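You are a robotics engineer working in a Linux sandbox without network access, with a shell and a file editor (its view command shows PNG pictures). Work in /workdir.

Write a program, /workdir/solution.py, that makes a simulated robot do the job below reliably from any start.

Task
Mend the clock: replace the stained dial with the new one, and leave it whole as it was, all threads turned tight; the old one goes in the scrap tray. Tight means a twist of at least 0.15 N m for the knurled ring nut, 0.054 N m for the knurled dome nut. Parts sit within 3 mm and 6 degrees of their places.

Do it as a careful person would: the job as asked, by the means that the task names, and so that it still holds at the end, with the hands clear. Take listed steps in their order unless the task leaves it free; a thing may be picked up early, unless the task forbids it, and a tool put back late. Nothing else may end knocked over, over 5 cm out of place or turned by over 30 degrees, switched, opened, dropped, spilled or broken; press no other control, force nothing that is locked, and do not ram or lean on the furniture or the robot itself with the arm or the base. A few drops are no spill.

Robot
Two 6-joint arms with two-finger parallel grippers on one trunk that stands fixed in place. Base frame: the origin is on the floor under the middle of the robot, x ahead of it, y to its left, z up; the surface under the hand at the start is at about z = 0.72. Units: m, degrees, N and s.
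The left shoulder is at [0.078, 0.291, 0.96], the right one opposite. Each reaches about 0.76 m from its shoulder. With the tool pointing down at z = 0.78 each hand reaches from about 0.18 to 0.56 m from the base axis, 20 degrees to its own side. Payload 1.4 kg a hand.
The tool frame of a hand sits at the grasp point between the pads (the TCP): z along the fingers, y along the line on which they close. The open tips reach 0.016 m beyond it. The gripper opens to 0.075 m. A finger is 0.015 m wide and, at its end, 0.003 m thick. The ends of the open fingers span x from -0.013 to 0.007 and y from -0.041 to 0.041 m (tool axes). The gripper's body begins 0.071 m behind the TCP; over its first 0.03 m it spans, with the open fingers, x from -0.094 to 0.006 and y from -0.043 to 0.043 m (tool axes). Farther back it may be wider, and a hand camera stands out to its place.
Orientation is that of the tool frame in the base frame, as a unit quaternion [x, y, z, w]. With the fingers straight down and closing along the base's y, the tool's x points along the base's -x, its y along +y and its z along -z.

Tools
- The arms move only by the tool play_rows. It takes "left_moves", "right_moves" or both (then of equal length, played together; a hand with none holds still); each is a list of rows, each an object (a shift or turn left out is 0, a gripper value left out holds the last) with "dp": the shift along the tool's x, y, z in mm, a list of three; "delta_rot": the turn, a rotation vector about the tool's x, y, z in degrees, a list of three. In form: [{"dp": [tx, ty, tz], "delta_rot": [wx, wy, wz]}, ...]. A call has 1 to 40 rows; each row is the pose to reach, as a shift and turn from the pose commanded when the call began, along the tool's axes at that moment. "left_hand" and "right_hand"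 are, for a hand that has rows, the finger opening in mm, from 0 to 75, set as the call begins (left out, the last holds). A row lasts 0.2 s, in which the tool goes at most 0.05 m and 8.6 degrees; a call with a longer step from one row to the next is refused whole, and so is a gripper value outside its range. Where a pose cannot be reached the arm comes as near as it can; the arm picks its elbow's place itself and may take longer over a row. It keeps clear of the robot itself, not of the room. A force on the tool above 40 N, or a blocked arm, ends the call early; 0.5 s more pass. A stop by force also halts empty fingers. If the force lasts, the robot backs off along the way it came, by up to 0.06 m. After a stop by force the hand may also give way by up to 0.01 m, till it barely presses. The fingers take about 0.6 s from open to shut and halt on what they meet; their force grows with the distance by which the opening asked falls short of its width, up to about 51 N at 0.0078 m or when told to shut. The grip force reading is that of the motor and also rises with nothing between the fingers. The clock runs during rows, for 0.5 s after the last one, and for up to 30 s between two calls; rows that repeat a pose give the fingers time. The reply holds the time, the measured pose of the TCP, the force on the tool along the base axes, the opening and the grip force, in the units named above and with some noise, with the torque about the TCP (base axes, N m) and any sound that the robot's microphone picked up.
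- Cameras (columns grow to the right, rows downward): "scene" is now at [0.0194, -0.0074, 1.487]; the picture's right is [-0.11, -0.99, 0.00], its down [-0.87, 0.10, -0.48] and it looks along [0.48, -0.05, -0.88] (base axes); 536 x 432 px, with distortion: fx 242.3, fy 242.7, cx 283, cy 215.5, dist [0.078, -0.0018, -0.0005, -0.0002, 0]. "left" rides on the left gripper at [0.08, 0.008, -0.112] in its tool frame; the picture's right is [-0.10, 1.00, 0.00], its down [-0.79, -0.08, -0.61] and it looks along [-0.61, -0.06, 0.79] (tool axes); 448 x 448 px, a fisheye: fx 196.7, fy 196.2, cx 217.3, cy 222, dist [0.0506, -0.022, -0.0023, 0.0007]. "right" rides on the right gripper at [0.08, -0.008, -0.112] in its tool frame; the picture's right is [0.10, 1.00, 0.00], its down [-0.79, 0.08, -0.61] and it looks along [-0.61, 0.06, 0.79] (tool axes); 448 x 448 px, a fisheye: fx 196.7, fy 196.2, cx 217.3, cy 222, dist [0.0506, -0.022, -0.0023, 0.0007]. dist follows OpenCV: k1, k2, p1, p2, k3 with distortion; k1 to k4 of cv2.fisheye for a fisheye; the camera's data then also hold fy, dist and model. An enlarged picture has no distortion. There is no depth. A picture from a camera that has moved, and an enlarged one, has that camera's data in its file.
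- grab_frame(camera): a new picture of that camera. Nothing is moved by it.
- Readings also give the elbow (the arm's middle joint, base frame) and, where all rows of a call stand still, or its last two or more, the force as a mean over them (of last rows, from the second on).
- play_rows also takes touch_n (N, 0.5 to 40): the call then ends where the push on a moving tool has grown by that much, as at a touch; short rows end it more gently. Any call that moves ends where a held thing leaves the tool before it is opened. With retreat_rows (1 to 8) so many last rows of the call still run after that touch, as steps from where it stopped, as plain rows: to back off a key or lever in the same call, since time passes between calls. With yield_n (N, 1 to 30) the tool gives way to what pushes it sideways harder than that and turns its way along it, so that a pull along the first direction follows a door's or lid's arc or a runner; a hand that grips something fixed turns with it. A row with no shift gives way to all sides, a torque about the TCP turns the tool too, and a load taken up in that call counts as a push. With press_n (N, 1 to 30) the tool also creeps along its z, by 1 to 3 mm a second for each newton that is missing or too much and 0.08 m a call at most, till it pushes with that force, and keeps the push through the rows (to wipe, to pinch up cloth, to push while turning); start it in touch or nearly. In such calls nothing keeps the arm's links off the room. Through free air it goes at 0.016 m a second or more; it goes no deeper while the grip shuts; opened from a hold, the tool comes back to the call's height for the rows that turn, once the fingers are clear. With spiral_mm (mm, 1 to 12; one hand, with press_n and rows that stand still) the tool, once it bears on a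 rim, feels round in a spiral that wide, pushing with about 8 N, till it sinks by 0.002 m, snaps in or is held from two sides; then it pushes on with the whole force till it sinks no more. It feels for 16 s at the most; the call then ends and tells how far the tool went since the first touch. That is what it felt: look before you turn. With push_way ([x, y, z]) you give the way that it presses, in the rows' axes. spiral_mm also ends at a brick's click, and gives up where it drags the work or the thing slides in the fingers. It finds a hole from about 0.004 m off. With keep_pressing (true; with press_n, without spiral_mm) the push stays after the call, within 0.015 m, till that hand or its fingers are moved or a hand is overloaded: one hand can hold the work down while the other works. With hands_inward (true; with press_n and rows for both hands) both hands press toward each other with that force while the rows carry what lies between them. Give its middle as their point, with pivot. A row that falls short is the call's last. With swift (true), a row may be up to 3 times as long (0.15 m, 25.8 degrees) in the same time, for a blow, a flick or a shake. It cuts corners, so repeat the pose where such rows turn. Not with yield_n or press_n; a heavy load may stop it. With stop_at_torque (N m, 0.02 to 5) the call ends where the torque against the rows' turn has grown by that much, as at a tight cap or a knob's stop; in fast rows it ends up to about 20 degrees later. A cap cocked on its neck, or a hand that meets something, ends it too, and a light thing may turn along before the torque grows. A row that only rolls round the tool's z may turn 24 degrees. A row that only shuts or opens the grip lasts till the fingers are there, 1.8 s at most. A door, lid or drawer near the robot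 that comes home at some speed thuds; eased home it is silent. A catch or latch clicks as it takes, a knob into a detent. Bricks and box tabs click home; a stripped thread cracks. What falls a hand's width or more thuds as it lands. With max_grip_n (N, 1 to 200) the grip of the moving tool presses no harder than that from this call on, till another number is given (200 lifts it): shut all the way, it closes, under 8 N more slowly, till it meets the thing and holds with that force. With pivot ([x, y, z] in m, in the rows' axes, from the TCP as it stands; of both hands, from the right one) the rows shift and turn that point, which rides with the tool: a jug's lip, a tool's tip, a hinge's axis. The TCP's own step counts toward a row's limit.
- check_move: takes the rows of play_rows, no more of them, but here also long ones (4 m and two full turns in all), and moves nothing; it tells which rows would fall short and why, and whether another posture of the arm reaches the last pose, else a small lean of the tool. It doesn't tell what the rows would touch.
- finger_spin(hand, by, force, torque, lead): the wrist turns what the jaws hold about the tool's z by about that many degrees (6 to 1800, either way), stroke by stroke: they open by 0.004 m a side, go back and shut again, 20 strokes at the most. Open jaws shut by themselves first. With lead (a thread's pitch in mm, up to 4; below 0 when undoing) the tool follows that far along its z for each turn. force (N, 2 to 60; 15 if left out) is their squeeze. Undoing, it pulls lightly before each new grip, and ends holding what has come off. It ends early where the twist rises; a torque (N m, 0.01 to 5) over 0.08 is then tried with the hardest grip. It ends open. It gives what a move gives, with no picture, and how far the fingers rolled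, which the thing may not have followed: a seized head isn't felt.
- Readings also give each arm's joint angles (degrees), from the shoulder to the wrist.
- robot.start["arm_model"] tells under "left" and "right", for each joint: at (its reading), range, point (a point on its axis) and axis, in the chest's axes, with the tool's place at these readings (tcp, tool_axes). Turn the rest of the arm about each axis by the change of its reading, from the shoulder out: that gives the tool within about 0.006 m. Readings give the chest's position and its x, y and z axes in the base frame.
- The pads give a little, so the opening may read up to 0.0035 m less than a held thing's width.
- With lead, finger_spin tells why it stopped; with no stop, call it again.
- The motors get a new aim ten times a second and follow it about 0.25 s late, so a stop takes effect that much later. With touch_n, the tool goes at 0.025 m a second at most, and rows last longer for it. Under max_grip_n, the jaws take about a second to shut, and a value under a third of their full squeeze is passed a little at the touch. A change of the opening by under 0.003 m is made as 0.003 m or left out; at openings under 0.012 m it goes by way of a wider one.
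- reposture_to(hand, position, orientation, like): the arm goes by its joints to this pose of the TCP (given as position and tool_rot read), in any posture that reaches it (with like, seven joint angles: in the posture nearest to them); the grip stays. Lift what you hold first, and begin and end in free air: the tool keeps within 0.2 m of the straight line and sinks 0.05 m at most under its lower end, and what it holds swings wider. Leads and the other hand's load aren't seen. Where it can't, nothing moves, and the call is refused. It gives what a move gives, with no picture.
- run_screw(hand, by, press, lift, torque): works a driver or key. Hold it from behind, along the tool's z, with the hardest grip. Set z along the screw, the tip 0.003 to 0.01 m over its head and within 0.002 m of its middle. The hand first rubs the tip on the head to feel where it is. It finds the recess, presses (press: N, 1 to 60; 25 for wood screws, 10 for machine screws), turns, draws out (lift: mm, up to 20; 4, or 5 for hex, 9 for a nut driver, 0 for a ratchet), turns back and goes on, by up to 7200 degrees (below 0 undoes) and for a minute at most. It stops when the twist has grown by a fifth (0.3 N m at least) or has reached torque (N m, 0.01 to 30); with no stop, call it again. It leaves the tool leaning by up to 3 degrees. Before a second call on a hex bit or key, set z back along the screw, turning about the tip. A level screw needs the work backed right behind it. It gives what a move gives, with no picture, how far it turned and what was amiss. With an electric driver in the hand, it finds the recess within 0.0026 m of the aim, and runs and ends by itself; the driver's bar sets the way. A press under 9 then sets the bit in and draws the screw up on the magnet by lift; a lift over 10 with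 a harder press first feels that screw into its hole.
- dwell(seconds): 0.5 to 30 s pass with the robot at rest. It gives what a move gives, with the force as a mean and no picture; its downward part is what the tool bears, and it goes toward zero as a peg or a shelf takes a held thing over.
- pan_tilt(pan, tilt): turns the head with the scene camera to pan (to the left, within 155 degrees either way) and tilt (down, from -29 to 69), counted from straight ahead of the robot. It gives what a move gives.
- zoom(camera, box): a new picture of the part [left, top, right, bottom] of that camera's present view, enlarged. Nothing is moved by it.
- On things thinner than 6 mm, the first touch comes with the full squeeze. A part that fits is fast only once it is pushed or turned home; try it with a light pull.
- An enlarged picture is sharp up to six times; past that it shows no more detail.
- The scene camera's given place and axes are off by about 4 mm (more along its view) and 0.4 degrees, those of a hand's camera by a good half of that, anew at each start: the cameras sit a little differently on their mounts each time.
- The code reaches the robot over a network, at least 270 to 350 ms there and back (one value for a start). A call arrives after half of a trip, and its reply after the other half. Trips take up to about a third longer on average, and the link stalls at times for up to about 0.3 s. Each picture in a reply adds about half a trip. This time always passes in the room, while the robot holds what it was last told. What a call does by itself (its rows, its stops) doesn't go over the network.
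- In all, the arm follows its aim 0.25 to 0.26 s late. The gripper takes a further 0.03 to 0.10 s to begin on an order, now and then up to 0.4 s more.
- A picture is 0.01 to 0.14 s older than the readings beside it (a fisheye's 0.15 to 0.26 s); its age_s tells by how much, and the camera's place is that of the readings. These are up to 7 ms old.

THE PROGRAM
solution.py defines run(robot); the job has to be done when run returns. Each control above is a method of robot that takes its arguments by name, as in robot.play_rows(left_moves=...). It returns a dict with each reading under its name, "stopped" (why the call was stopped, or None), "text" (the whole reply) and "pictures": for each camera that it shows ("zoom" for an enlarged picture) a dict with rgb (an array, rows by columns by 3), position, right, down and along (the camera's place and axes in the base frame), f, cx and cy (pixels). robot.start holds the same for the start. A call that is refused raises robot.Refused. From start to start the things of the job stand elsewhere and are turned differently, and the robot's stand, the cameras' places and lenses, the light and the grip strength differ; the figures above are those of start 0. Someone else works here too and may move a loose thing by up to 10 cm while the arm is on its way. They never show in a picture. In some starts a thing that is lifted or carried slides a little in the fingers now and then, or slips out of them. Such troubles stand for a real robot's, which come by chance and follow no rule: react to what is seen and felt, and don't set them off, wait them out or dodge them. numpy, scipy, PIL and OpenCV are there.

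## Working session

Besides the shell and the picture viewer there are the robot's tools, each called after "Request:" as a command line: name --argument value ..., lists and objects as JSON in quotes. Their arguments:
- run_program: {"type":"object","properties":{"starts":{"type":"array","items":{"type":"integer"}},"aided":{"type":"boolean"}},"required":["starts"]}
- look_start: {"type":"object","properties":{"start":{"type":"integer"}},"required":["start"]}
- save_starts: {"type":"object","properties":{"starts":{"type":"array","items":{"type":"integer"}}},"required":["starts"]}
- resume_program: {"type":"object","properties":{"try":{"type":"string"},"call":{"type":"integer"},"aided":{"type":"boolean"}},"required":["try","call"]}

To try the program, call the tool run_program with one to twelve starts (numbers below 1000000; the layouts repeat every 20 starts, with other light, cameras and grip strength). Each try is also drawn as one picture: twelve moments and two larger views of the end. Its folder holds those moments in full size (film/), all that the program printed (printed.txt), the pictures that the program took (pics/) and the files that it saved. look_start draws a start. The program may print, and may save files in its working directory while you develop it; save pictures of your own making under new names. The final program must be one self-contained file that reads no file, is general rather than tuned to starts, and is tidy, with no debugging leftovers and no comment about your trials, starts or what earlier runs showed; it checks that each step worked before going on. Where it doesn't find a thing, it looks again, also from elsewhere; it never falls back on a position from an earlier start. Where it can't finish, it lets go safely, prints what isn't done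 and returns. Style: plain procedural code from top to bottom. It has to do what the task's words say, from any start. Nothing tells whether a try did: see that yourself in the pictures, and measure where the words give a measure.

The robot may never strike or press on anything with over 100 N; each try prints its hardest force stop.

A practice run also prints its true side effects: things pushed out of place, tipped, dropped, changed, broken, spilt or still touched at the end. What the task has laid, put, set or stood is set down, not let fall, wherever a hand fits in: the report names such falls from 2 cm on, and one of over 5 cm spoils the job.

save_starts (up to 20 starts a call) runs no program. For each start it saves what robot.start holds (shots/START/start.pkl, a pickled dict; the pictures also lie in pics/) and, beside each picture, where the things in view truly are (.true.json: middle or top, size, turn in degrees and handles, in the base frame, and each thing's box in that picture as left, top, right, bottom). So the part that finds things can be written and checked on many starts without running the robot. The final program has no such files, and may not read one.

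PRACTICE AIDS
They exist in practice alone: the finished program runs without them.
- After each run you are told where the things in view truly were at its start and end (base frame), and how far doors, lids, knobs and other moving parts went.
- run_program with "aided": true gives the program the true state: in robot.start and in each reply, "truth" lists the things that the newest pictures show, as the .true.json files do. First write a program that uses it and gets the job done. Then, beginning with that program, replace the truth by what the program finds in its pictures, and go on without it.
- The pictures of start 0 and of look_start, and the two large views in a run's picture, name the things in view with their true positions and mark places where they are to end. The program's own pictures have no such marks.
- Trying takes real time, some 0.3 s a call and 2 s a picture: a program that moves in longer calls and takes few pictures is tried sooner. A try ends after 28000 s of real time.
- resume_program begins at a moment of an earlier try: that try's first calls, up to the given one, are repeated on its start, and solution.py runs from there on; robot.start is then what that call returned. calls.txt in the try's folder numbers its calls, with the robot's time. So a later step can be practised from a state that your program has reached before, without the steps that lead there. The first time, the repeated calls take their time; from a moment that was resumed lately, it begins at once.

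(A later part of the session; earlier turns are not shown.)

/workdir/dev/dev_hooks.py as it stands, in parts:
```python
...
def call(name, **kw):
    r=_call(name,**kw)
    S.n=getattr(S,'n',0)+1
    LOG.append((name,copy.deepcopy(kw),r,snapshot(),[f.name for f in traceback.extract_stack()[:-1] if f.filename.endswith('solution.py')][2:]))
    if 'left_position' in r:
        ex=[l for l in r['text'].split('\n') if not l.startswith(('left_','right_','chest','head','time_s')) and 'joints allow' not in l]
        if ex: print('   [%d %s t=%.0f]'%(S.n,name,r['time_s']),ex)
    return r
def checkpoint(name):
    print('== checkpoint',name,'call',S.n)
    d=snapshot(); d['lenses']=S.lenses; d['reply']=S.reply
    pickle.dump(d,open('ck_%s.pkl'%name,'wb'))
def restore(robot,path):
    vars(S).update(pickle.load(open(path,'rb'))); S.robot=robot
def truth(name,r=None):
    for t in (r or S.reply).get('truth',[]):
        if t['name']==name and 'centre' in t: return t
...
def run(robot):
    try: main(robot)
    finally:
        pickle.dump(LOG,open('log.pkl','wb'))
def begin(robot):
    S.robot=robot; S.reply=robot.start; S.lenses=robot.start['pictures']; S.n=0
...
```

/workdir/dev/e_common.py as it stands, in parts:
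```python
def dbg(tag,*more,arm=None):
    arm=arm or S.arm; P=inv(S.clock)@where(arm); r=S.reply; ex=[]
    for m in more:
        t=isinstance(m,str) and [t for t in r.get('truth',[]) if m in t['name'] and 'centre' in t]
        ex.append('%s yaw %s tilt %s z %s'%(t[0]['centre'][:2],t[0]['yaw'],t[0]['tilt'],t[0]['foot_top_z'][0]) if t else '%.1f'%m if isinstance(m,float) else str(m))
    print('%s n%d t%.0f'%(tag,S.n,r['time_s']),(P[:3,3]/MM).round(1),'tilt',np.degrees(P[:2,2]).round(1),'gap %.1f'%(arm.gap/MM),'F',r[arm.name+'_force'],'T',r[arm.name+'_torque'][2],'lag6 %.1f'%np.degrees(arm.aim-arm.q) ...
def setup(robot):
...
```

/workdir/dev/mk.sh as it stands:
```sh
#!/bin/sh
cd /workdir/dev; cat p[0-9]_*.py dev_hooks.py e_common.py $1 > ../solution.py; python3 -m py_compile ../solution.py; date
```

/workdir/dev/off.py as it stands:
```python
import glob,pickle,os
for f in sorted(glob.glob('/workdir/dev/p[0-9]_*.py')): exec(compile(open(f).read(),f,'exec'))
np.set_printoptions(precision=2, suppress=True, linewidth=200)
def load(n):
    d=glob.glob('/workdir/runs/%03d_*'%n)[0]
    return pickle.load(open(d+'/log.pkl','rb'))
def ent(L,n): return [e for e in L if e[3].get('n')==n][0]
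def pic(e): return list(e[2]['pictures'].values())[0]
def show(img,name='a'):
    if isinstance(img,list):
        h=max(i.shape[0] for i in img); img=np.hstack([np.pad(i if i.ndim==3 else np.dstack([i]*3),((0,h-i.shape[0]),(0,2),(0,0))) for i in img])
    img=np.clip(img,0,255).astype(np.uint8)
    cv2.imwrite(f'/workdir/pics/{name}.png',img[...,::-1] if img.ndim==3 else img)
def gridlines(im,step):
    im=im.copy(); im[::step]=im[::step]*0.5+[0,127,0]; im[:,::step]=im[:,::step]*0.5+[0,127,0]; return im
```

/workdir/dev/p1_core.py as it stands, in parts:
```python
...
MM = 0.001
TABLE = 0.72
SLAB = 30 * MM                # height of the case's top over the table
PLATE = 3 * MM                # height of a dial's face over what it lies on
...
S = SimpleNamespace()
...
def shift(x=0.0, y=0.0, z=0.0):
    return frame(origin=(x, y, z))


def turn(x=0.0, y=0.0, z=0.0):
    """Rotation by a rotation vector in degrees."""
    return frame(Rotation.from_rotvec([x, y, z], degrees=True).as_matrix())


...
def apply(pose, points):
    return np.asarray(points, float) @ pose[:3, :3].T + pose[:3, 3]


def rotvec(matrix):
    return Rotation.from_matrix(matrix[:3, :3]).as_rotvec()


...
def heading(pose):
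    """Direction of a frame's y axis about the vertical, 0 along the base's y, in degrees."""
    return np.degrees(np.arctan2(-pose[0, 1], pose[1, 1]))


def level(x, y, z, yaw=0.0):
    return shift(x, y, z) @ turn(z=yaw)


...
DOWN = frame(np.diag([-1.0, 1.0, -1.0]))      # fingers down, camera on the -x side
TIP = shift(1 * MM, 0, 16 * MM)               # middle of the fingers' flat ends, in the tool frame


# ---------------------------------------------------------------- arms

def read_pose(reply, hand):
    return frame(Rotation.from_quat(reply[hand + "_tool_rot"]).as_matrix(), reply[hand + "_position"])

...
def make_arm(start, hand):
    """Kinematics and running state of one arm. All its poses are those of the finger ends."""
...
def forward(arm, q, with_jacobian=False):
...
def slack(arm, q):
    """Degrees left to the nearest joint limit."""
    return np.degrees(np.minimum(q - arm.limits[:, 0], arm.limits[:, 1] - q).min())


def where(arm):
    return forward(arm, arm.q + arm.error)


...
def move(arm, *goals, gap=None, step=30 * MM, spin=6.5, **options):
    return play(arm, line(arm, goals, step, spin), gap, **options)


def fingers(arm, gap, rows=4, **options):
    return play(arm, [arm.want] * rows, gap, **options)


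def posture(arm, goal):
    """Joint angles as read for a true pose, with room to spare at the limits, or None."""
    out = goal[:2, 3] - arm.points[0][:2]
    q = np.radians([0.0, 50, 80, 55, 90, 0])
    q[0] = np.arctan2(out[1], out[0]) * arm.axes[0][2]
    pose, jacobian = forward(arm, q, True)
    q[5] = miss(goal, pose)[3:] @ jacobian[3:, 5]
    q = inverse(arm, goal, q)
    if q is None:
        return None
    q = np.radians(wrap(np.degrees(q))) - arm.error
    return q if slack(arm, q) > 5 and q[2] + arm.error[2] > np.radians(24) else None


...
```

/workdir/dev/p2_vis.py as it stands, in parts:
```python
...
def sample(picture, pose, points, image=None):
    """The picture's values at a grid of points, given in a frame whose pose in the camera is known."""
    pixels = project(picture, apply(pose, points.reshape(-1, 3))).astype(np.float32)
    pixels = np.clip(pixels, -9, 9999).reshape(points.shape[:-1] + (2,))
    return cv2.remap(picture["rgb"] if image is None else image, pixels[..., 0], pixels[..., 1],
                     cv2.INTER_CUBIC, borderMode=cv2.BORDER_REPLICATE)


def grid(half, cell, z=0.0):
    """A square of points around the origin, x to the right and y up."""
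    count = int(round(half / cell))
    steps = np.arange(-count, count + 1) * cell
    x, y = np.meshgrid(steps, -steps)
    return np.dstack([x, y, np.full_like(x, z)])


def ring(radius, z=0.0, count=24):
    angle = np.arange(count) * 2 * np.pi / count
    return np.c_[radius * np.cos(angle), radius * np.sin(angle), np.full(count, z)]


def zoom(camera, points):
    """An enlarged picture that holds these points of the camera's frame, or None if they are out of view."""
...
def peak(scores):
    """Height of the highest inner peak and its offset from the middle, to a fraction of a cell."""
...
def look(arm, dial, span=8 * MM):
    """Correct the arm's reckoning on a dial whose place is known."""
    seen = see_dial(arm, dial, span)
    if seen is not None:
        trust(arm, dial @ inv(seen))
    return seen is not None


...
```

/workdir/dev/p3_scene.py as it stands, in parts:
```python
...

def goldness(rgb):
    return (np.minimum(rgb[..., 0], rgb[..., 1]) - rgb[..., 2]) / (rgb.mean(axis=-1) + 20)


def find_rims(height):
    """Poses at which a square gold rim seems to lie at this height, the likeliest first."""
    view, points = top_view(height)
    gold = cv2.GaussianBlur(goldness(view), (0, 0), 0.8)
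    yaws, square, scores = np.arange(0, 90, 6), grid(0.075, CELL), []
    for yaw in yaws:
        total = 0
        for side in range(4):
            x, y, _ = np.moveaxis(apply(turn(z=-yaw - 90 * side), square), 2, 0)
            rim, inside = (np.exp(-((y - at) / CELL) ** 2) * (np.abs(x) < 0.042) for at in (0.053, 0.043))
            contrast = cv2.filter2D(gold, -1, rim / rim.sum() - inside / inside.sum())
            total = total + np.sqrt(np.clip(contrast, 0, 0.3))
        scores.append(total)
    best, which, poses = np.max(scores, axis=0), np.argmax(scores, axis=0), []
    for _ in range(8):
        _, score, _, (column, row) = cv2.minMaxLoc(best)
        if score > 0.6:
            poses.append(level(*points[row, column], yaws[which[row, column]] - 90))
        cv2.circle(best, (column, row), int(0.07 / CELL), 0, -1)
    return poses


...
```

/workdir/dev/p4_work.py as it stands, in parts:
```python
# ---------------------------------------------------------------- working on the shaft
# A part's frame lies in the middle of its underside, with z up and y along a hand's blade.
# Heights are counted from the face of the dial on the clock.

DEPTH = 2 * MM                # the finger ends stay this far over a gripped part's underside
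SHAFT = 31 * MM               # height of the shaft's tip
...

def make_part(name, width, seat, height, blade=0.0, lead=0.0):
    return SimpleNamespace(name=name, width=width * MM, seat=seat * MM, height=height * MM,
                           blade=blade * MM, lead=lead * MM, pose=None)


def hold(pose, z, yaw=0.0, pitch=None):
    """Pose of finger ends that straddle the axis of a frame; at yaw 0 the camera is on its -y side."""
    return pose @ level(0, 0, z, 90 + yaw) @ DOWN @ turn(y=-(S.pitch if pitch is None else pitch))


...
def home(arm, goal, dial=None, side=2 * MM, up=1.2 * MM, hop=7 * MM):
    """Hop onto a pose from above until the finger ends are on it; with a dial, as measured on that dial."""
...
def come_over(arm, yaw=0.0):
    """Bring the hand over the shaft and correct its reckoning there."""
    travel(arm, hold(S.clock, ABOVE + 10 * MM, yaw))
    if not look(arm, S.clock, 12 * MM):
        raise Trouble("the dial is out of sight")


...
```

View /workdir/pics/a.png

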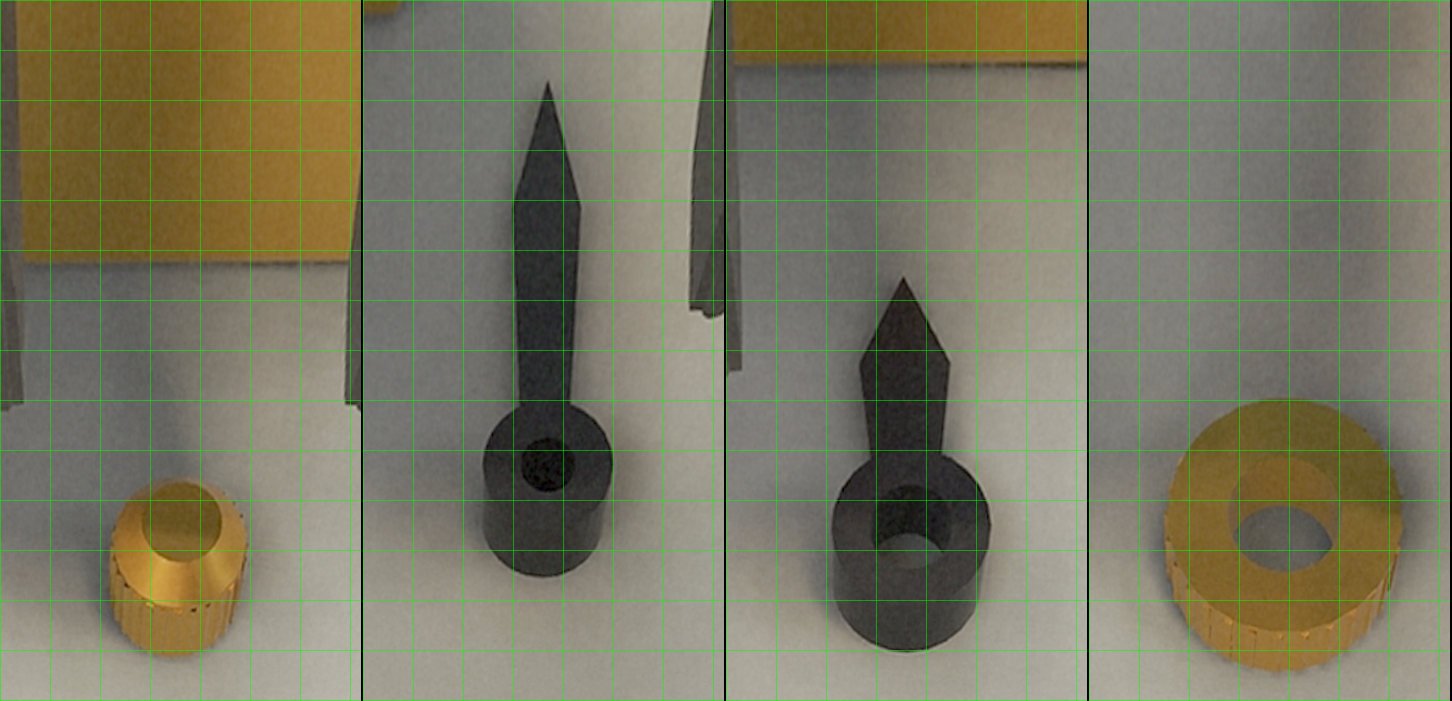

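```bash
cd /workdir/dev; python3 - <<'EOF'
s=open('e_common.py').read()
s=s.replace("    print('%s n%d t%.0f'","    say('%s n%d t%.0f'")
s="def say(*a): print(*a,file=DBG,flush=True)\nDBG=open('dbg.txt','w')\n"+s
open('e_common.py','w').write(s)
s=open('dev_hooks.py').read()
s=s.replace("if ex: print('   [%d %s t=%.0f]'%(S.n,name,r['time_s']),ex)","if ex: say('   [%d %s]'%(S.n,name),[x[:150] for x in ex])").replace("print('== checkpoint',name,'call',S.n)","say('== checkpoint',name,'call',S.n)")
s=s.replace("    try: main(robot)\n","    try: main(robot)\n    except Exception as e:\n        say(traceback.format_exc(limit=-4)); print('EXC',repr(e))\n")
s=s.replace("vars(S).update(pickle.load(open(path,'rb'))); S.robot=robot","vars(S).update(pickle.load(open(path,'rb'))); S.robot=robot; S.overview=None")
open('dev_hooks.py','w').write(s)
EOF
cat > e13.py <<'EOF'
def brief(y):
    r=S.reply; a=S.arm; t=truth('knurled ring nut'); P=inv(S.clock)@where(a)
    say('y%.1f T%.2f lag%.1f nut %s xyz'%(y,r[a.name+'_torque'][2],np.degrees(a.aim-a.q)[5],t and t['yaw']),(P[:3,3]/MM).round(1),'gap %.1f grip %.0f'%(a.gap/MM,r[a.name+'_grip_force']))
def main(robot):
    restore(robot,'/workdir/runs/016_start2/ck_ring.pkl'); arm=S.arm
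    come_over(arm); move(arm,hold(S.clock,0.04),gap=32*MM); look(arm,S.clock)
    home(arm,hold(S.clock,1.5*MM),S.clock,side=1.2*MM,up=0.8*MM)
    fingers(arm,0,6,max_grip_n=200); brief(0)
    for y in [1,2,3,4,5,7,10,15,20,30,45,60,45,30,25,20,15,12,9,6,4,2,0,-2,-4,-6,-9,-12,-16,-20,-25,-30]:
        move(arm,hold(S.clock,1.5*MM,y),step=4*MM,spin=3); brief(y)
    fingers(arm,32*MM); move(arm,hold(S.clock,0.06))
    origin=inv(forward(arm,arm.aim)@inv(TIP))
    for y in (0,-0.15,-0.3):
      for z in (0.722,0.77,0.81):
        out=[]
        for yaw in (0,-60):
          for x in np.arange(0.32,0.1,-0.015):
            st_=origin@level(x,y,z,yaw)@DOWN@inv(TIP)
            r=robot.check_move(right_moves=[{'dp':(st_[:3,3]/MM).tolist(),'delta_rot':np.degrees(rotvec(st_)).tolist()}])
            if 'short by' in r['text']: break
          out.append('%.3f'%x)
        say(y,z,out,r['text'][:110])
EOF
./mk.sh e13.py
```

```text
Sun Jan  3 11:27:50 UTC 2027
```

Request:
resume_program --try "016_start2" --call 117 --aided true

```text
start 2: the program ran to its end; ended at 365 s after 216 calls; force stops 0; side effects: none; picture: runs/017_start2/film.png
truly, at the start (base frame, m): new dial middle [0.442, 0.132, 0.727], turned 98.0 degrees; knurled ring nut middle [0.42, -0.09, 0.757], turned -90.0 degrees; hour hand middle [0.432, -0.09, 0.765], turned -90.0 degrees; minute hand middle [0.439, -0.09, 0.774], turned -90.0 degrees; knurled dome nut middle [0.42, -0.09, 0.784], turned -90.0 degrees; stained dial middle [0.42, -0.09, 0.757], turned -90.0 degrees; scrap tray top [0.49, -0.35, 0.724], turned -90.0 degrees; onyx clock case middle [0.414, -0.09, 0.752], turned -90.0 degrees; scrap tray middle [0.49, -0.35, 0.734], turned -90.0 degrees; rose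 attar vial middle [0.41, 0.395, 0.75], turned -78.0 degrees; leaflet middle [0.691, 0.013, 0.853], turned -85.0 degrees; round gem middle [0.42, -0.56, 0.726], turned -90.0 degrees; khus attar vial middle [0.36, 0.475, 0.75], turned -55.0 degrees
truly, at the end (base frame, m): new dial middle [0.442, 0.132, 0.727], turned 98.0 degrees; knurled ring nut middle [0.42, -0.091, 0.757], turned -103.0 degrees; hour hand middle [0.281, -0.084, 0.724], turned -91.0 degrees; minute hand middle [0.313, -0.203, 0.724], turned -89.0 degrees; knurled dome nut middle [0.289, -0.135, 0.726], turned -19.0 degrees; stained dial middle [0.42, -0.091, 0.757], turned -90.0 degrees; scrap tray top [0.49, -0.35, 0.724], turned -90.0 degrees; onyx clock case middle [0.414, -0.091, 0.752], turned -90.0 degrees; khus attar vial middle [0.36, 0.475, 0.75], turned -55.0 degrees; rose attar vial middle [0.41, 0.395, 0.75], turned -78.0 degrees; leaflet middle [0.691, 0.013, 0.853], turned -85.0 degrees; scrap tray middle [0.49, -0.35, 0.734], turned -90.0 degrees; jasmine attar vial middle [0.49, 0.475, 0.75], turned -110.0 degrees; attar gift stand middle [0.44, 0.655, 0.732], turned -90.0 degrees
```

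```bash
cd /workdir; cat runs/017*/dbg.txt | cut -c1-190
```

```text
y0.0 T0.00 lag-0.3 nut -90.0 xyz [ 0.1 -1.5  0.1] gap 22.8 grip 51
y1.0 T-0.23 lag-1.1 nut -90.0 xyz [-0.2 -2.2  0.3] gap 22.8 grip 51
y2.0 T-0.14 lag-1.8 nut -90.0 xyz [-0.8 -2.5  0.7] gap 22.8 grip 50
y3.0 T-0.19 lag-1.9 nut -89.0 xyz [-1.5 -2.9  0.4] gap 22.8 grip 50
y4.0 T-0.13 lag-1.6 nut -88.0 xyz [-1.5 -2.9  0.4] gap 22.8 grip 51
y5.0 T-0.23 lag-1.8 nut -87.0 xyz [-1.1 -2.6  0.7] gap 22.8 grip 51
y7.0 T-0.30 lag-2.2 nut -86.0 xyz [-1.  -2.8  0.6] gap 22.8 grip 51
y10.0 T-0.23 lag-2.0 nut -83.0 xyz [-0.9 -3.2  0.6] gap 22.8 grip 52
y15.0 T-0.16 lag-1.7 nut -78.0 xyz [-1.1 -3.   0.6] gap 22.8 grip 51
y20.0 T-0.05 lag-1.0 nut -72.0 xyz [-0.6 -3.5  0.6] gap 22.8 grip 51
y30.0 T-0.03 lag-0.6 nut -62.0 xyz [-0.1 -2.9  0.9] gap 22.8 grip 51
y45.0 T-0.06 lag-0.8 nut -47.0 xyz [-0.6 -2.3  1.6] gap 22.8 grip 52
y60.0 T-0.03 lag-0.9 nut -32.0 xyz [-0.9 -1.6  1.6] gap 22.8 grip 51
y45.0 T0.07 lag0.9 nut -46.0 xyz [ 1.2 -1.6  0.8] gap 22.8 grip 51
y30.0 T0.07 lag0.9 nut -61.0 xyz [ 1.2 -2.3  0.8] gap 22.8 grip 51
y25.0 T0.05 lag0.7 nut -66.0 xyz [ 0.6 -1.9  1.1] gap 22.8 grip 51
y20.0 T0.09 lag0.8 nut -71.0 xyz [ 0.5 -1.8  1.3] gap 22.8 grip 51
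y15.0 T0.05 lag0.8 nut -76.0 xyz [ 0.3 -1.8  1.2] gap 22.8 grip 50
y12.0 T0.09 lag1.0 nut -78.0 xyz [ 0.1 -1.6  1.3] gap 22.8 grip 50
y9.0 T0.14 lag1.0 nut -82.0 xyz [ 0.3 -1.6  1.2] gap 22.8 grip 51
y6.0 T0.10 lag1.0 nut -84.0 xyz [ 0.1 -1.4  1.3] gap 22.8 grip 51
y4.0 T0.15 lag1.2 nut -86.0 xyz [ 0.  -1.3  1.4] gap 22.8 grip 52
y2.0 T0.16 lag1.4 nut -88.0 xyz [-0.  -1.2  1.2] gap 22.8 grip 51
y0.0 T0.20 lag1.6 nut -90.0 xyz [ 0.  -1.3  1.4] gap 22.8 grip 51
y-2.0 T0.27 lag1.8 nut -91.0 xyz [-0.1 -1.1  1.2] gap 22.8 grip 51
y-4.0 T0.24 lag2.1 nut -93.0 xyz [-0.2 -1.1  1.3] gap 22.8 grip 51
y-6.0 T0.26 lag2.2 nut -94.0 xyz [-0.1 -1.1  1.2] gap 22.8 grip 51
y-9.0 T0.33 lag2.3 nut -95.0 xyz [-0.1 -0.2  1.5] gap 22.8 grip 51
y-12.0 T0.18 lag1.9 nut -95.0 xyz [-0.   0.4  1.2] gap 22.6 grip 51
y-16.0 T0.17 lag1.5 nut -95.0 xyz [-0.2  0.4  1.2] gap 22.4 grip 50
y-20.0 T0.16 lag1.7 nut -95.0 xyz [-0.   0.9  1.4] gap 22.2 grip 51
y-25.0 T0.18 lag1.5 nut -99.0 xyz [-0.6  1.2  1.3] gap 22.2 grip 51
y-30.0 T0.24 lag1.8 nut -103.0 xyz [-0.6  1.5  1.4] gap 22.2 grip 51
0 0.722 ['0.260', '0.215'] right hand would fall short: row 1 (row 1: the arm would meet the robot's body; short by 0.02 m and 5.0 degree
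0 0.77 ['0.155', '0.185'] right hand would fall short: row 1 (row 1: the arm would meet the robot's body; short by 0.016 m and 4.0 degre
0 0.81 ['0.155', '0.185'] right hand would fall short: row 1 (row 1: joint 6 at its end (1 is at the shoulder); short by 0.009 m and 2.0
-0.15 0.722 ['0.260', '0.215'] right hand would fall short: row 1 (row 1: the arm would meet the robot's body; short by 0.019 m and 5.0 degre
-0.15 0.77 ['0.155', '0.185'] right hand would fall short: row 1 (row 1: the arm would meet the robot's body; short by 0.015 m and 4.0 degre
-0.15 0.81 ['0.155', '0.185'] right hand would fall short: row 1 (row 1: the arm would meet the robot's body; short by 0.009 m and 2.0 degre
-0.3 0.722 ['0.260', '0.215'] right hand would fall short: row 1 (row 1: the arm would meet the robot's body; short by 0.024 m and 5.0 degre
-0.3 0.77 ['0.185', '0.185'] right hand would fall short: row 1 (row 1: the arm would meet the robot's body; short by 0.019 m and 4.0 degre
-0.3 0.81 ['0.215', '0.185'] right hand would fall short: row 1 (row 1: the arm would meet the robot's body; short by 0.011 m and 2.0 degre
```

```bash
cd /workdir/dev; python3 - <<'EOF'
s=open('p1_core.py').read()
s=s.replace('''    out = goal[:2, 3] - arm.points[0][:2]
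''','''    bulk = apply(goal, BULK)
    if ((bulk[:, 0] < 0.185) & (bulk[:, 2] < 0.885)).any():         # the robot's own stand
        return None
    out = goal[:2, 3] - arm.points[0][:2]
''')
s=s.replace('''

# ---------------------------------------------------------------- arms
''','''BULK = MM * np.array([(x, side * y, z) for side in (1, -1) for x, y, z in        # outline of a hand, from TIP
                      ((0, 16, 0), (-20, 26, -32), (6, 26, -32), (-95, 43, -87), (6, 43, -87),
                       (98, 25, -125), (70, 25, -105), (-95, 43, -160))])


# ---------------------------------------------------------------- arms
''',1)
s=s.replace("in the tool frame\n\nBULK","in the tool frame\nBULK")
open('p1_core.py','w').write(s)
EOF
cat > p5_dial.py <<'EOF'


# ---------------------------------------------------------------- moving the dials

WALL = 53 * MM                # from a dial's middle to the middle of its rim
CARRY = TABLE + SLAB + PLATE + SHAFT + 14 * MM      # a dial's face at this height clears the shaft


def raised(pose, z):
    return shift(z=z - pose[2, 3]) @ pose


def crowding(goal):
    """How badly a hand at this pose crowds the case, the tray, the parts on the table and what stands behind."""
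    points = apply(goal, BULK)
    over = points[:, 2] - TABLE
    boxes = [(S.clock @ shift(y=-6 * MM), 76 * MM, SLAB + 2 * MM), (S.clock, 15 * MM, 75 * MM)]
    boxes += [(part.pose, 12 * MM + part.blade, part.height + 4 * MM) for part in S.parts if part.pose is not None]
    boxes += [(S.tray, 85 * MM, 30 * MM)] if norm(goal[:2, 3] - S.tray[:2, 3]) > 0.08 else []
    cost = 0.0
    for pose, half, top in boxes:
        room = np.abs(apply(inv(pose), points)[:, :2]).max(axis=1) - half
        cost += (np.clip(1 - room / (12 * MM), 0, 3) * (over < top)).max() * 2
    behind = apply(inv(S.clock), points)[:, 1] - 0.4 * over - 0.11
    return cost + max(behind.max(), 0) / 0.04 + 5 * (over[2:] < 12 * MM).any()


def grip_costs(arm, dial):
    """For each way to take a dial by its rim, how awkward it is at this place; infinite if out of reach."""
    costs = []
    for grip in RIM_GRIPS:
        ends = [posture(arm, pose @ grip) for pose in (raised(dial, CARRY), dial)]
        if any(q is None for q in ends):
            costs.append(np.inf)
        else:
            stretch = max(0, 50 - np.degrees(ends[0][2])) / 40 + max(0, 14 - min(slack(arm, q) for q in ends)) / 10
            costs.append(crowding(dial @ grip) + stretch + np.degrees(np.arccos(-grip[2, 2])) / 40)
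    return np.array(costs)


def best_carry(source, goals):
    """The cheapest (cost, arm, grip, goal) that takes a dial from the source to one of the goals."""
    best = (np.inf, None, None, None)
    for arm in S.arms.values():
        first = grip_costs(arm, source)
        for goal in goals if np.isfinite(first).any() else ():
            costs = first + grip_costs(arm, goal)
            if costs.min() < best[0]:
                best = (costs.min(), arm, RIM_GRIPS[costs.argmin()], goal)
    return best


RIM_GRIPS = [hold(turn(z=wall) @ shift(WALL), 5.5 * MM * abs(np.sin(np.radians(pitch))), yaw, pitch)
             for wall in (0, 90, 180, 270) for yaw in (0, 180) for pitch in (0, 12, -12, 24, -24, 36)]
EOF
cat > lay.py <<'EOF'
LAY={0:(.481,.028,-135,.619,.126,-58),1:(.42,-.04,-90,.557,.153,165),2:(.42,-.09,-90,.442,.132,98),3:(.47,.06,-90,.397,.371,-177),4:(.32,-.09,-90,.275,.202,134),5:(.32,-.09,-90,.357,.1,129),6:(.37,-.14,-90,.351,.104,-52),7:(.42,-.04,-90,.445,.212,-76),8:(.42,-.04,-90,.533,.198,11),9:(.42,-.04,-90,.434,.178,-106),10:(.481,.028,-135,.602,.169,18),11:(.42,-.04,-90,.441,.205,166),12:(.42,-.04,-90,.578,.222,133),13:(.42,-.04,-90,.459,.29,125),14:(.47,-.14,-90,.615,.016,-5),15:(.42,-.04,-90,.518,.187,176),16:(.37,-.09,-90,.425,.152,112),17:(.47,.06,-90,.553,.216,87),18:(.47,-.04,-90,.375,.163,-31),19:(.32,-.14,-90,.38,.078,-151)}
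EOF
cat > a10.py <<'EOF'
from off import *
from lay import LAY
import time
st=pickle.load(open('/workdir/shots/3/start.pkl','rb')); S.arms={h:make_arm(st,h) for h in ('left','right')}; S.parts=[]
def nm(b):
    if b[1] is None: return 'none'
    i=[k for k,g in enumerate(RIM_GRIPS) if g is b[2]][0]
    return '%.1f %s w%d y%d p%d'%(b[0],b[1].name[0],(3,12,9,6)[i//12],i//6%2*180,(0,12,-12,24,-24,36)[i%6])
for s,(x,y,a,X,Y,A) in LAY.items():
    S.clock=level(x,y,.753,a); S.dial=level(X,Y,.723,A); S.tray=S.clock@shift(.26,.07,-.029); t0=time.time()
    print(s,nm(best_carry(S.clock,[S.tray@level(0,0,PLATE,k) for k in (0,90,180,270)])),'|',nm(best_carry(S.dial,[S.clock])),'| pick',nm(best_carry(S.dial,[S.dial])),'%.1f'%(time.time()-t0))
L=pickle.load(open('/workdir/runs/014_start2/log.pkl','rb')); print([e[2]['right_torque'][2] for e in L[-12:]])
L=pickle.load(open('/workdir/runs/017_start2/log.pkl','rb')); print([t for t in L[30][2]['truth'] if 'ring' in t['name']])
EOF
python3 a10.py
```

```text
0 5.0 r w3 y180 p0 | 6.2 l w9 y180 p24 | pick 11.2 l w6 y0 p24 4.1
1 5.0 r w3 y0 p0 | 6.3 l w3 y0 p24 | pick 10.0 l w3 y0 p0 4.1
2 5.0 r w9 y180 p0 | none | pick 10.0 l w3 y180 p0 4.3
3 5.6 r w6 y180 p12 | 5.0 l w9 y180 p0 | pick 10.0 l w3 y0 p0 4.3
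4 5.0 r w9 y180 p0 | 5.0 l w9 y180 p0 | pick 10.0 l w9 y0 p0 3.3
5 5.0 r w9 y180 p0 | 5.0 r w12 y0 p0 | pick 10.0 l w3 y0 p0 3.5
6 5.0 r w3 y0 p0 | 5.0 r w6 y180 p0 | pick 10.0 l w3 y0 p0 3.6
7 5.0 r w3 y0 p0 | 5.0 l w9 y180 p0 | pick 10.0 l w3 y0 p0 4.4
8 5.0 r w3 y0 p0 | 5.6 l w9 y180 p0 | pick 10.0 l w9 y0 p0 4.3
9 5.0 r w3 y0 p0 | 5.0 l w9 y180 p0 | pick 10.0 l w3 y0 p0 4.0
10 5.0 r w3 y180 p0 | none | pick 10.9 l w9 y0 p12 4.1
11 5.0 r w3 y0 p0 | 5.0 l w9 y180 p0 | pick 10.0 l w3 y0 p0 5.6
12 5.0 r w3 y0 p0 | none | pick 12.5 l w12 y0 p24 4.6
13 5.0 r w3 y0 p0 | none | pick 10.0 l w3 y180 p0 4.4
14 5.0 r w12 y180 p0 | none | pick 13.6 r w6 y0 p36 6.5
15 5.0 r w3 y0 p0 | 6.2 l w3 y0 p24 | pick 10.0 l w3 y0 p0 4.3
16 5.0 r w9 y180 p0 | 7.8 r w12 y0 p-24 | pick 10.0 l w3 y180 p0 4.1
17 5.6 r w6 y180 p12 | 5.9 l w12 y0 p0 | pick 10.0 l w12 y0 p0 4.5
18 5.0 r w3 y0 p0 | 5.1 r w6 y180 p0 | pick 10.0 l w3 y0 p0 4.4
19 5.0 r w9 y180 p0 | 5.4 r w3 y0 p0 | pick 10.0 l w3 y0 p0 3.9
[-0.02, 0.06, -0.06, 0.05, -0.05, 0.05, -0.06, 0.01, -0.09, 0.05, -0.05, 0.06]
[{'name': 'knurled ring nut', 'centre': [0.42, -0.091, 0.757], 'size': [0.024, 0.024, 0.007], 'yaw': -61.0, 'tilt': 0, 'foot_top_z': [0.753, 0.76]}]
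```

```bash
cd /workdir/dev; python3 - <<'EOF'
s=open('p4_work.py').read()
i=s.index('def make_part'); j=s.index('def hold(')
s=s[:i]+s[j:]
s=s.replace("# A part's frame lies in the middle of its underside, with z up and y along a hand's blade.\n","")
open('p4_work.py','w').write(s)
s=open('p2_vis.py').read()
s+='''

# ---------------------------------------------------------------- nuts and hands from their outlines
# A part's frame lies in the middle of its underside, with z up and y along a hand's blade.

def make_part(name, seat, rims, bore, blade=(), lead=0.0, tight=0.0):
    """Sizes in mm: rims are (radius, height) from the bottom up, a blade is (half width, length) from the hub out."""
    edge = [(side * x, y, 1.0) for side in (1, -1) for x, y in blade[::side]]
    return SimpleNamespace(name=name, seat=seat * MM, rims=np.array(rims) * MM, bore=bore * MM, edge=np.array(edge) * MM,
                           width=2 * rims[0][0] * MM, height=rims[-1][1] * MM, blade=blade[-1][1] * MM if blade else 0.0,
                           lead=lead * MM, tight=tight, pose=None)


def make_parts():
    """The loose parts in the order in which they come off."""
    return [make_part("dome nut", 25, [(6.9, 0), (6.9, 7.5), (4.1, 12)], 0, lead=0.7, tight=0.054),
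            make_part("minute hand", 17, [(6.3, 0), (6.3, 8)], 2.7, [(2.2, 0), (3.4, 32), (0, 45)]),
            make_part("hour hand", 8, [(7.7, 0), (7.7, 8)], 3.9, [(2.8, 0), (4.6, 22), (0, 31)]),
            make_part("ring nut", 0, [(12, 0), (12, 7)], 5.6, lead=1.0, tight=0.15)]


def goldness(rgb):
    return (np.minimum(rgb[..., 0], rgb[..., 1]) - rgb[..., 2]) / (rgb.mean(axis=-1) + 20)


def tone(part, rgb):
    """A picture in which the part is brighter than what lies around it."""
    rgb = rgb.astype(np.float32)
    if part.blade:
        return -np.log(rgb.max(axis=-1) + 12)
    return np.log((rgb[..., 0] + 12) / (rgb[..., 2] + 12))


def slopes(image, blur):
    image = cv2.GaussianBlur(image, (0, 0), blur)
    return np.dstack([cv2.Sobel(image, cv2.CV_32F, *axis) for axis in ((1, 0), (0, 1))]) * np.float32(blur * 0.313)


def outline(part, eye, yaw, cell):
    """The part's shadow on the plane of its underside, as a lamp in the eye's place would cast it."""
    half = int(round((max(part.blade, part.width / 2 + part.height) + 3 * MM) / cell))

    def cast(points):
        flat = eye[:2] + (points[:, :2] - eye[:2]) * eye[2] / (eye[2] - points[:, 2:])
        return np.round((flat * [1, -1] / cell + half) * 16).astype(np.int32)

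    def filled(corners):
        return cv2.fillPoly(np.zeros((2 * half + 1, 2 * half + 1), np.uint8), [corners], 255, cv2.LINE_AA, 4)

    mask = filled(cv2.convexHull(cast(np.vstack([ring(*rim, 40) for rim in part.rims]))))
    if part.blade:
        mask = np.maximum(mask, filled(cast(apply(turn(z=yaw), part.edge))))
    if part.bore:
        mask = np.minimum(mask, 255 - np.minimum(*(filled(cast(ring(part.bore, z, 40))) for z in (0, part.height))))
    return mask.astype(np.float32) / 255


def match_part(picture, part, pose, span, yaws, cell):
    """Search a part's outline around a guess of its pose in the camera; gives the best pose and a score up to 1."""
    blur = max(1.3, 0.8 * norm(pose[:3, 3]) / picture["f"] / cell)
    patterns = [slopes(outline(part, inv(pose)[:3, 3], yaw, cell), blur) for yaw in yaws]
    half = (len(patterns[0]) // 2 + round(span / cell)) * cell
    edges = slopes(tone(part, sample(picture, pose, grid(half, cell))), blur)
    edges /= norm(edges, axis=2, keepdims=True) + 0.2
    found = [peak(cv2.matchTemplate(edges, pattern, cv2.TM_CCORR) / norm(pattern, axis=2).sum()) for pattern in patterns]
    best = int(np.argmax([score for score, _, _ in found]))
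    score, dx, dy = found[best]
    return pose @ level(dx * cell, -dy * cell, 0, yaws[best]), score


def fit_part(picture, part, pose, span, swing):
    """Find a part within this distance and so many degrees of a guess, first roughly and then finely."""
    pose, _ = match_part(picture, part, pose, span, np.arange(-swing, swing + 1, 3) if part.blade else [0], 0.6 * MM)
    return match_part(picture, part, pose, 2 * MM, np.arange(-3, 3.1, 0.5) if part.blade else [0], 0.2 * MM)


def see_part(arm, part, pose, span=8 * MM, swing=12):
    """Pose of a part in the frame of the finger ends, as the hand's camera sees it near the expected pose, or None."""
    guess = inv(where(arm) @ arm.eye) @ pose
    around = [ring(part.width / 2 + span + 4 * MM, z) + (0, y, 0) for z, y in ((0, 0), (part.height, 0), (0, part.blade))]
    picture = zoom(arm.name, apply(guess, np.vstack(around)))
    if picture is None:
        return None
    found, score = fit_part(picture, part, guess, span, swing)
    say('   see', part.name, 'n%d %.2f' % (S.n, score), (inv(guess) @ found)[:2, 3] / MM, '%.1f' % heading(inv(guess) @ found))
    return arm.eye @ found if score > 0.3 else None
'''
open('p2_vis.py','w').write(s)
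s=open('p3_scene.py').read()
i=s.index('def goldness'); j=s.index('def find_rims')
s=s[:i]+s[j:]
open('p3_scene.py','w').write(s)
EOF
cat >> off.py <<'EOF'
def loadd(d): return pickle.load(open(glob.glob('/workdir/runs/'+d+'*')[0]+'/log.pkl','rb'))
say=print
def overlay(picture,part,pose,half=0.03):
    cell=0.0002; m=outline(part,inv(pose)[:3,3],0,cell); h=len(m)//2
    im=sample(picture,pose,grid(h*cell,cell)).astype(np.float32); im=255*(im/255)**0.7
    e=cv2.Canny((m*255).astype(np.uint8),50,100)>0; im[e]=[0,255,0]
    if part.blade: im=im[:h+70,h-90:h+90]
    return im
EOF
cat > a11.py <<'EOF'
from off import *
import time
P=make_parts(); rows=[]
for d,sets in (('016_start0',((62,65,67,69),(86,89,91,93),(111,114,116,118),(172,175,177,179))),('016_start2',((60,63,65,67),(84,87,89,91),(109,112,114,116)))):
    L=loadd(d); ims=[]
    for part,ns in zip(P,sets):
        for i,n in enumerate(ns):
            e=ent(L,n); s=e[3]; arm=s['arm']; S.pitch=s['pitch']
            pose=where(arm)@inv(hold(np.eye(4),DEPTH if i<3 else 0.031))
            g=inv(where(arm)@arm.eye)@pose; t0=time.time()
            f,sc=fit_part(pic(e),part,g,8*MM,12)
            print(n,'%.2f'%sc,((inv(g)@f)[:2,3]/MM).round(1),'%.1f'%heading(inv(g)@f),end=' | ')
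            if i!=2: ims.append(overlay(pic(e),part,f))
        print('%.1fs'%(time.time()-t0))
    rows.append(ims)
W=max(sum(i.shape[1] for i in r) for r in rows)
out=[]
for r in rows:
    h=max(i.shape[0] for i in r); x=np.hstack([np.pad(i,((0,h-i.shape[0]),(0,0),(0,0))) for i in r]); out.append(np.pad(x,((0,0),(0,W-x.shape[1]),(0,0))))
show(cv2.resize(np.vstack(out),None,fx=0.75,fy=0.75,interpolation=cv2.INTER_AREA))
EOF
python3 a11.py
```

```text
62 0.47 [0.2 0.4] -0.0 | 65 0.55 [0.3 0.7] -0.0 | 67 0.64 [1.9 0.4] -0.0 | 69 0.69 [ 1.2 -3.1] -0.0 | 0.0s
86 0.65 [0.2 2.9] -0.0 | 89 0.53 [0.3 2.8] 0.5 | 91 0.48 [5.  0.6] -1.0 | 93 0.61 [ 4.2 -3.6] -1.0 | 0.5s
111 0.66 [ 0.1 -2. ] 1.0 | 114 0.58 [ 0.1 -1.9] 1.0 | 116 0.50 [ 0.6 -2.5] 0.0 | 118 0.63 [ 0.5 -4. ] 0.5 | 0.3s
172 0.43 [0.1 1.1] -0.0 | 175 0.66 [0.1 1. ] -0.0 | 177 0.69 [-0.2 -1. ] -0.0 | 179 0.68 [-0.2 -0.4] -0.0 | 0.0s
60 0.52 [-0.2  1.4] 0.0 | 63 0.54 [-0.4  1.5] -0.0 | 65 0.63 [0.1 1.5] -0.0 | 67 0.56 [1.5 1.4] -0.0 | 0.0s
84 0.64 [-0.2 -1. ] 0.0 | 87 0.58 [-0.2 -1.1] 0.0 | 89 0.50 [ 0.1 -1. ] 0.5 | 91 0.58 [ 0.9 -1.3] 0.5 | 0.6s
109 0.65 [-0.1 -0.6] 0.0 | 112 0.59 [-0.2 -0.6] -0.5 | 114 0.50 [-0.3 -2.9] 1.0 | 116 0.35 [2.3 4.8] -1.0 | 0.6s
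```

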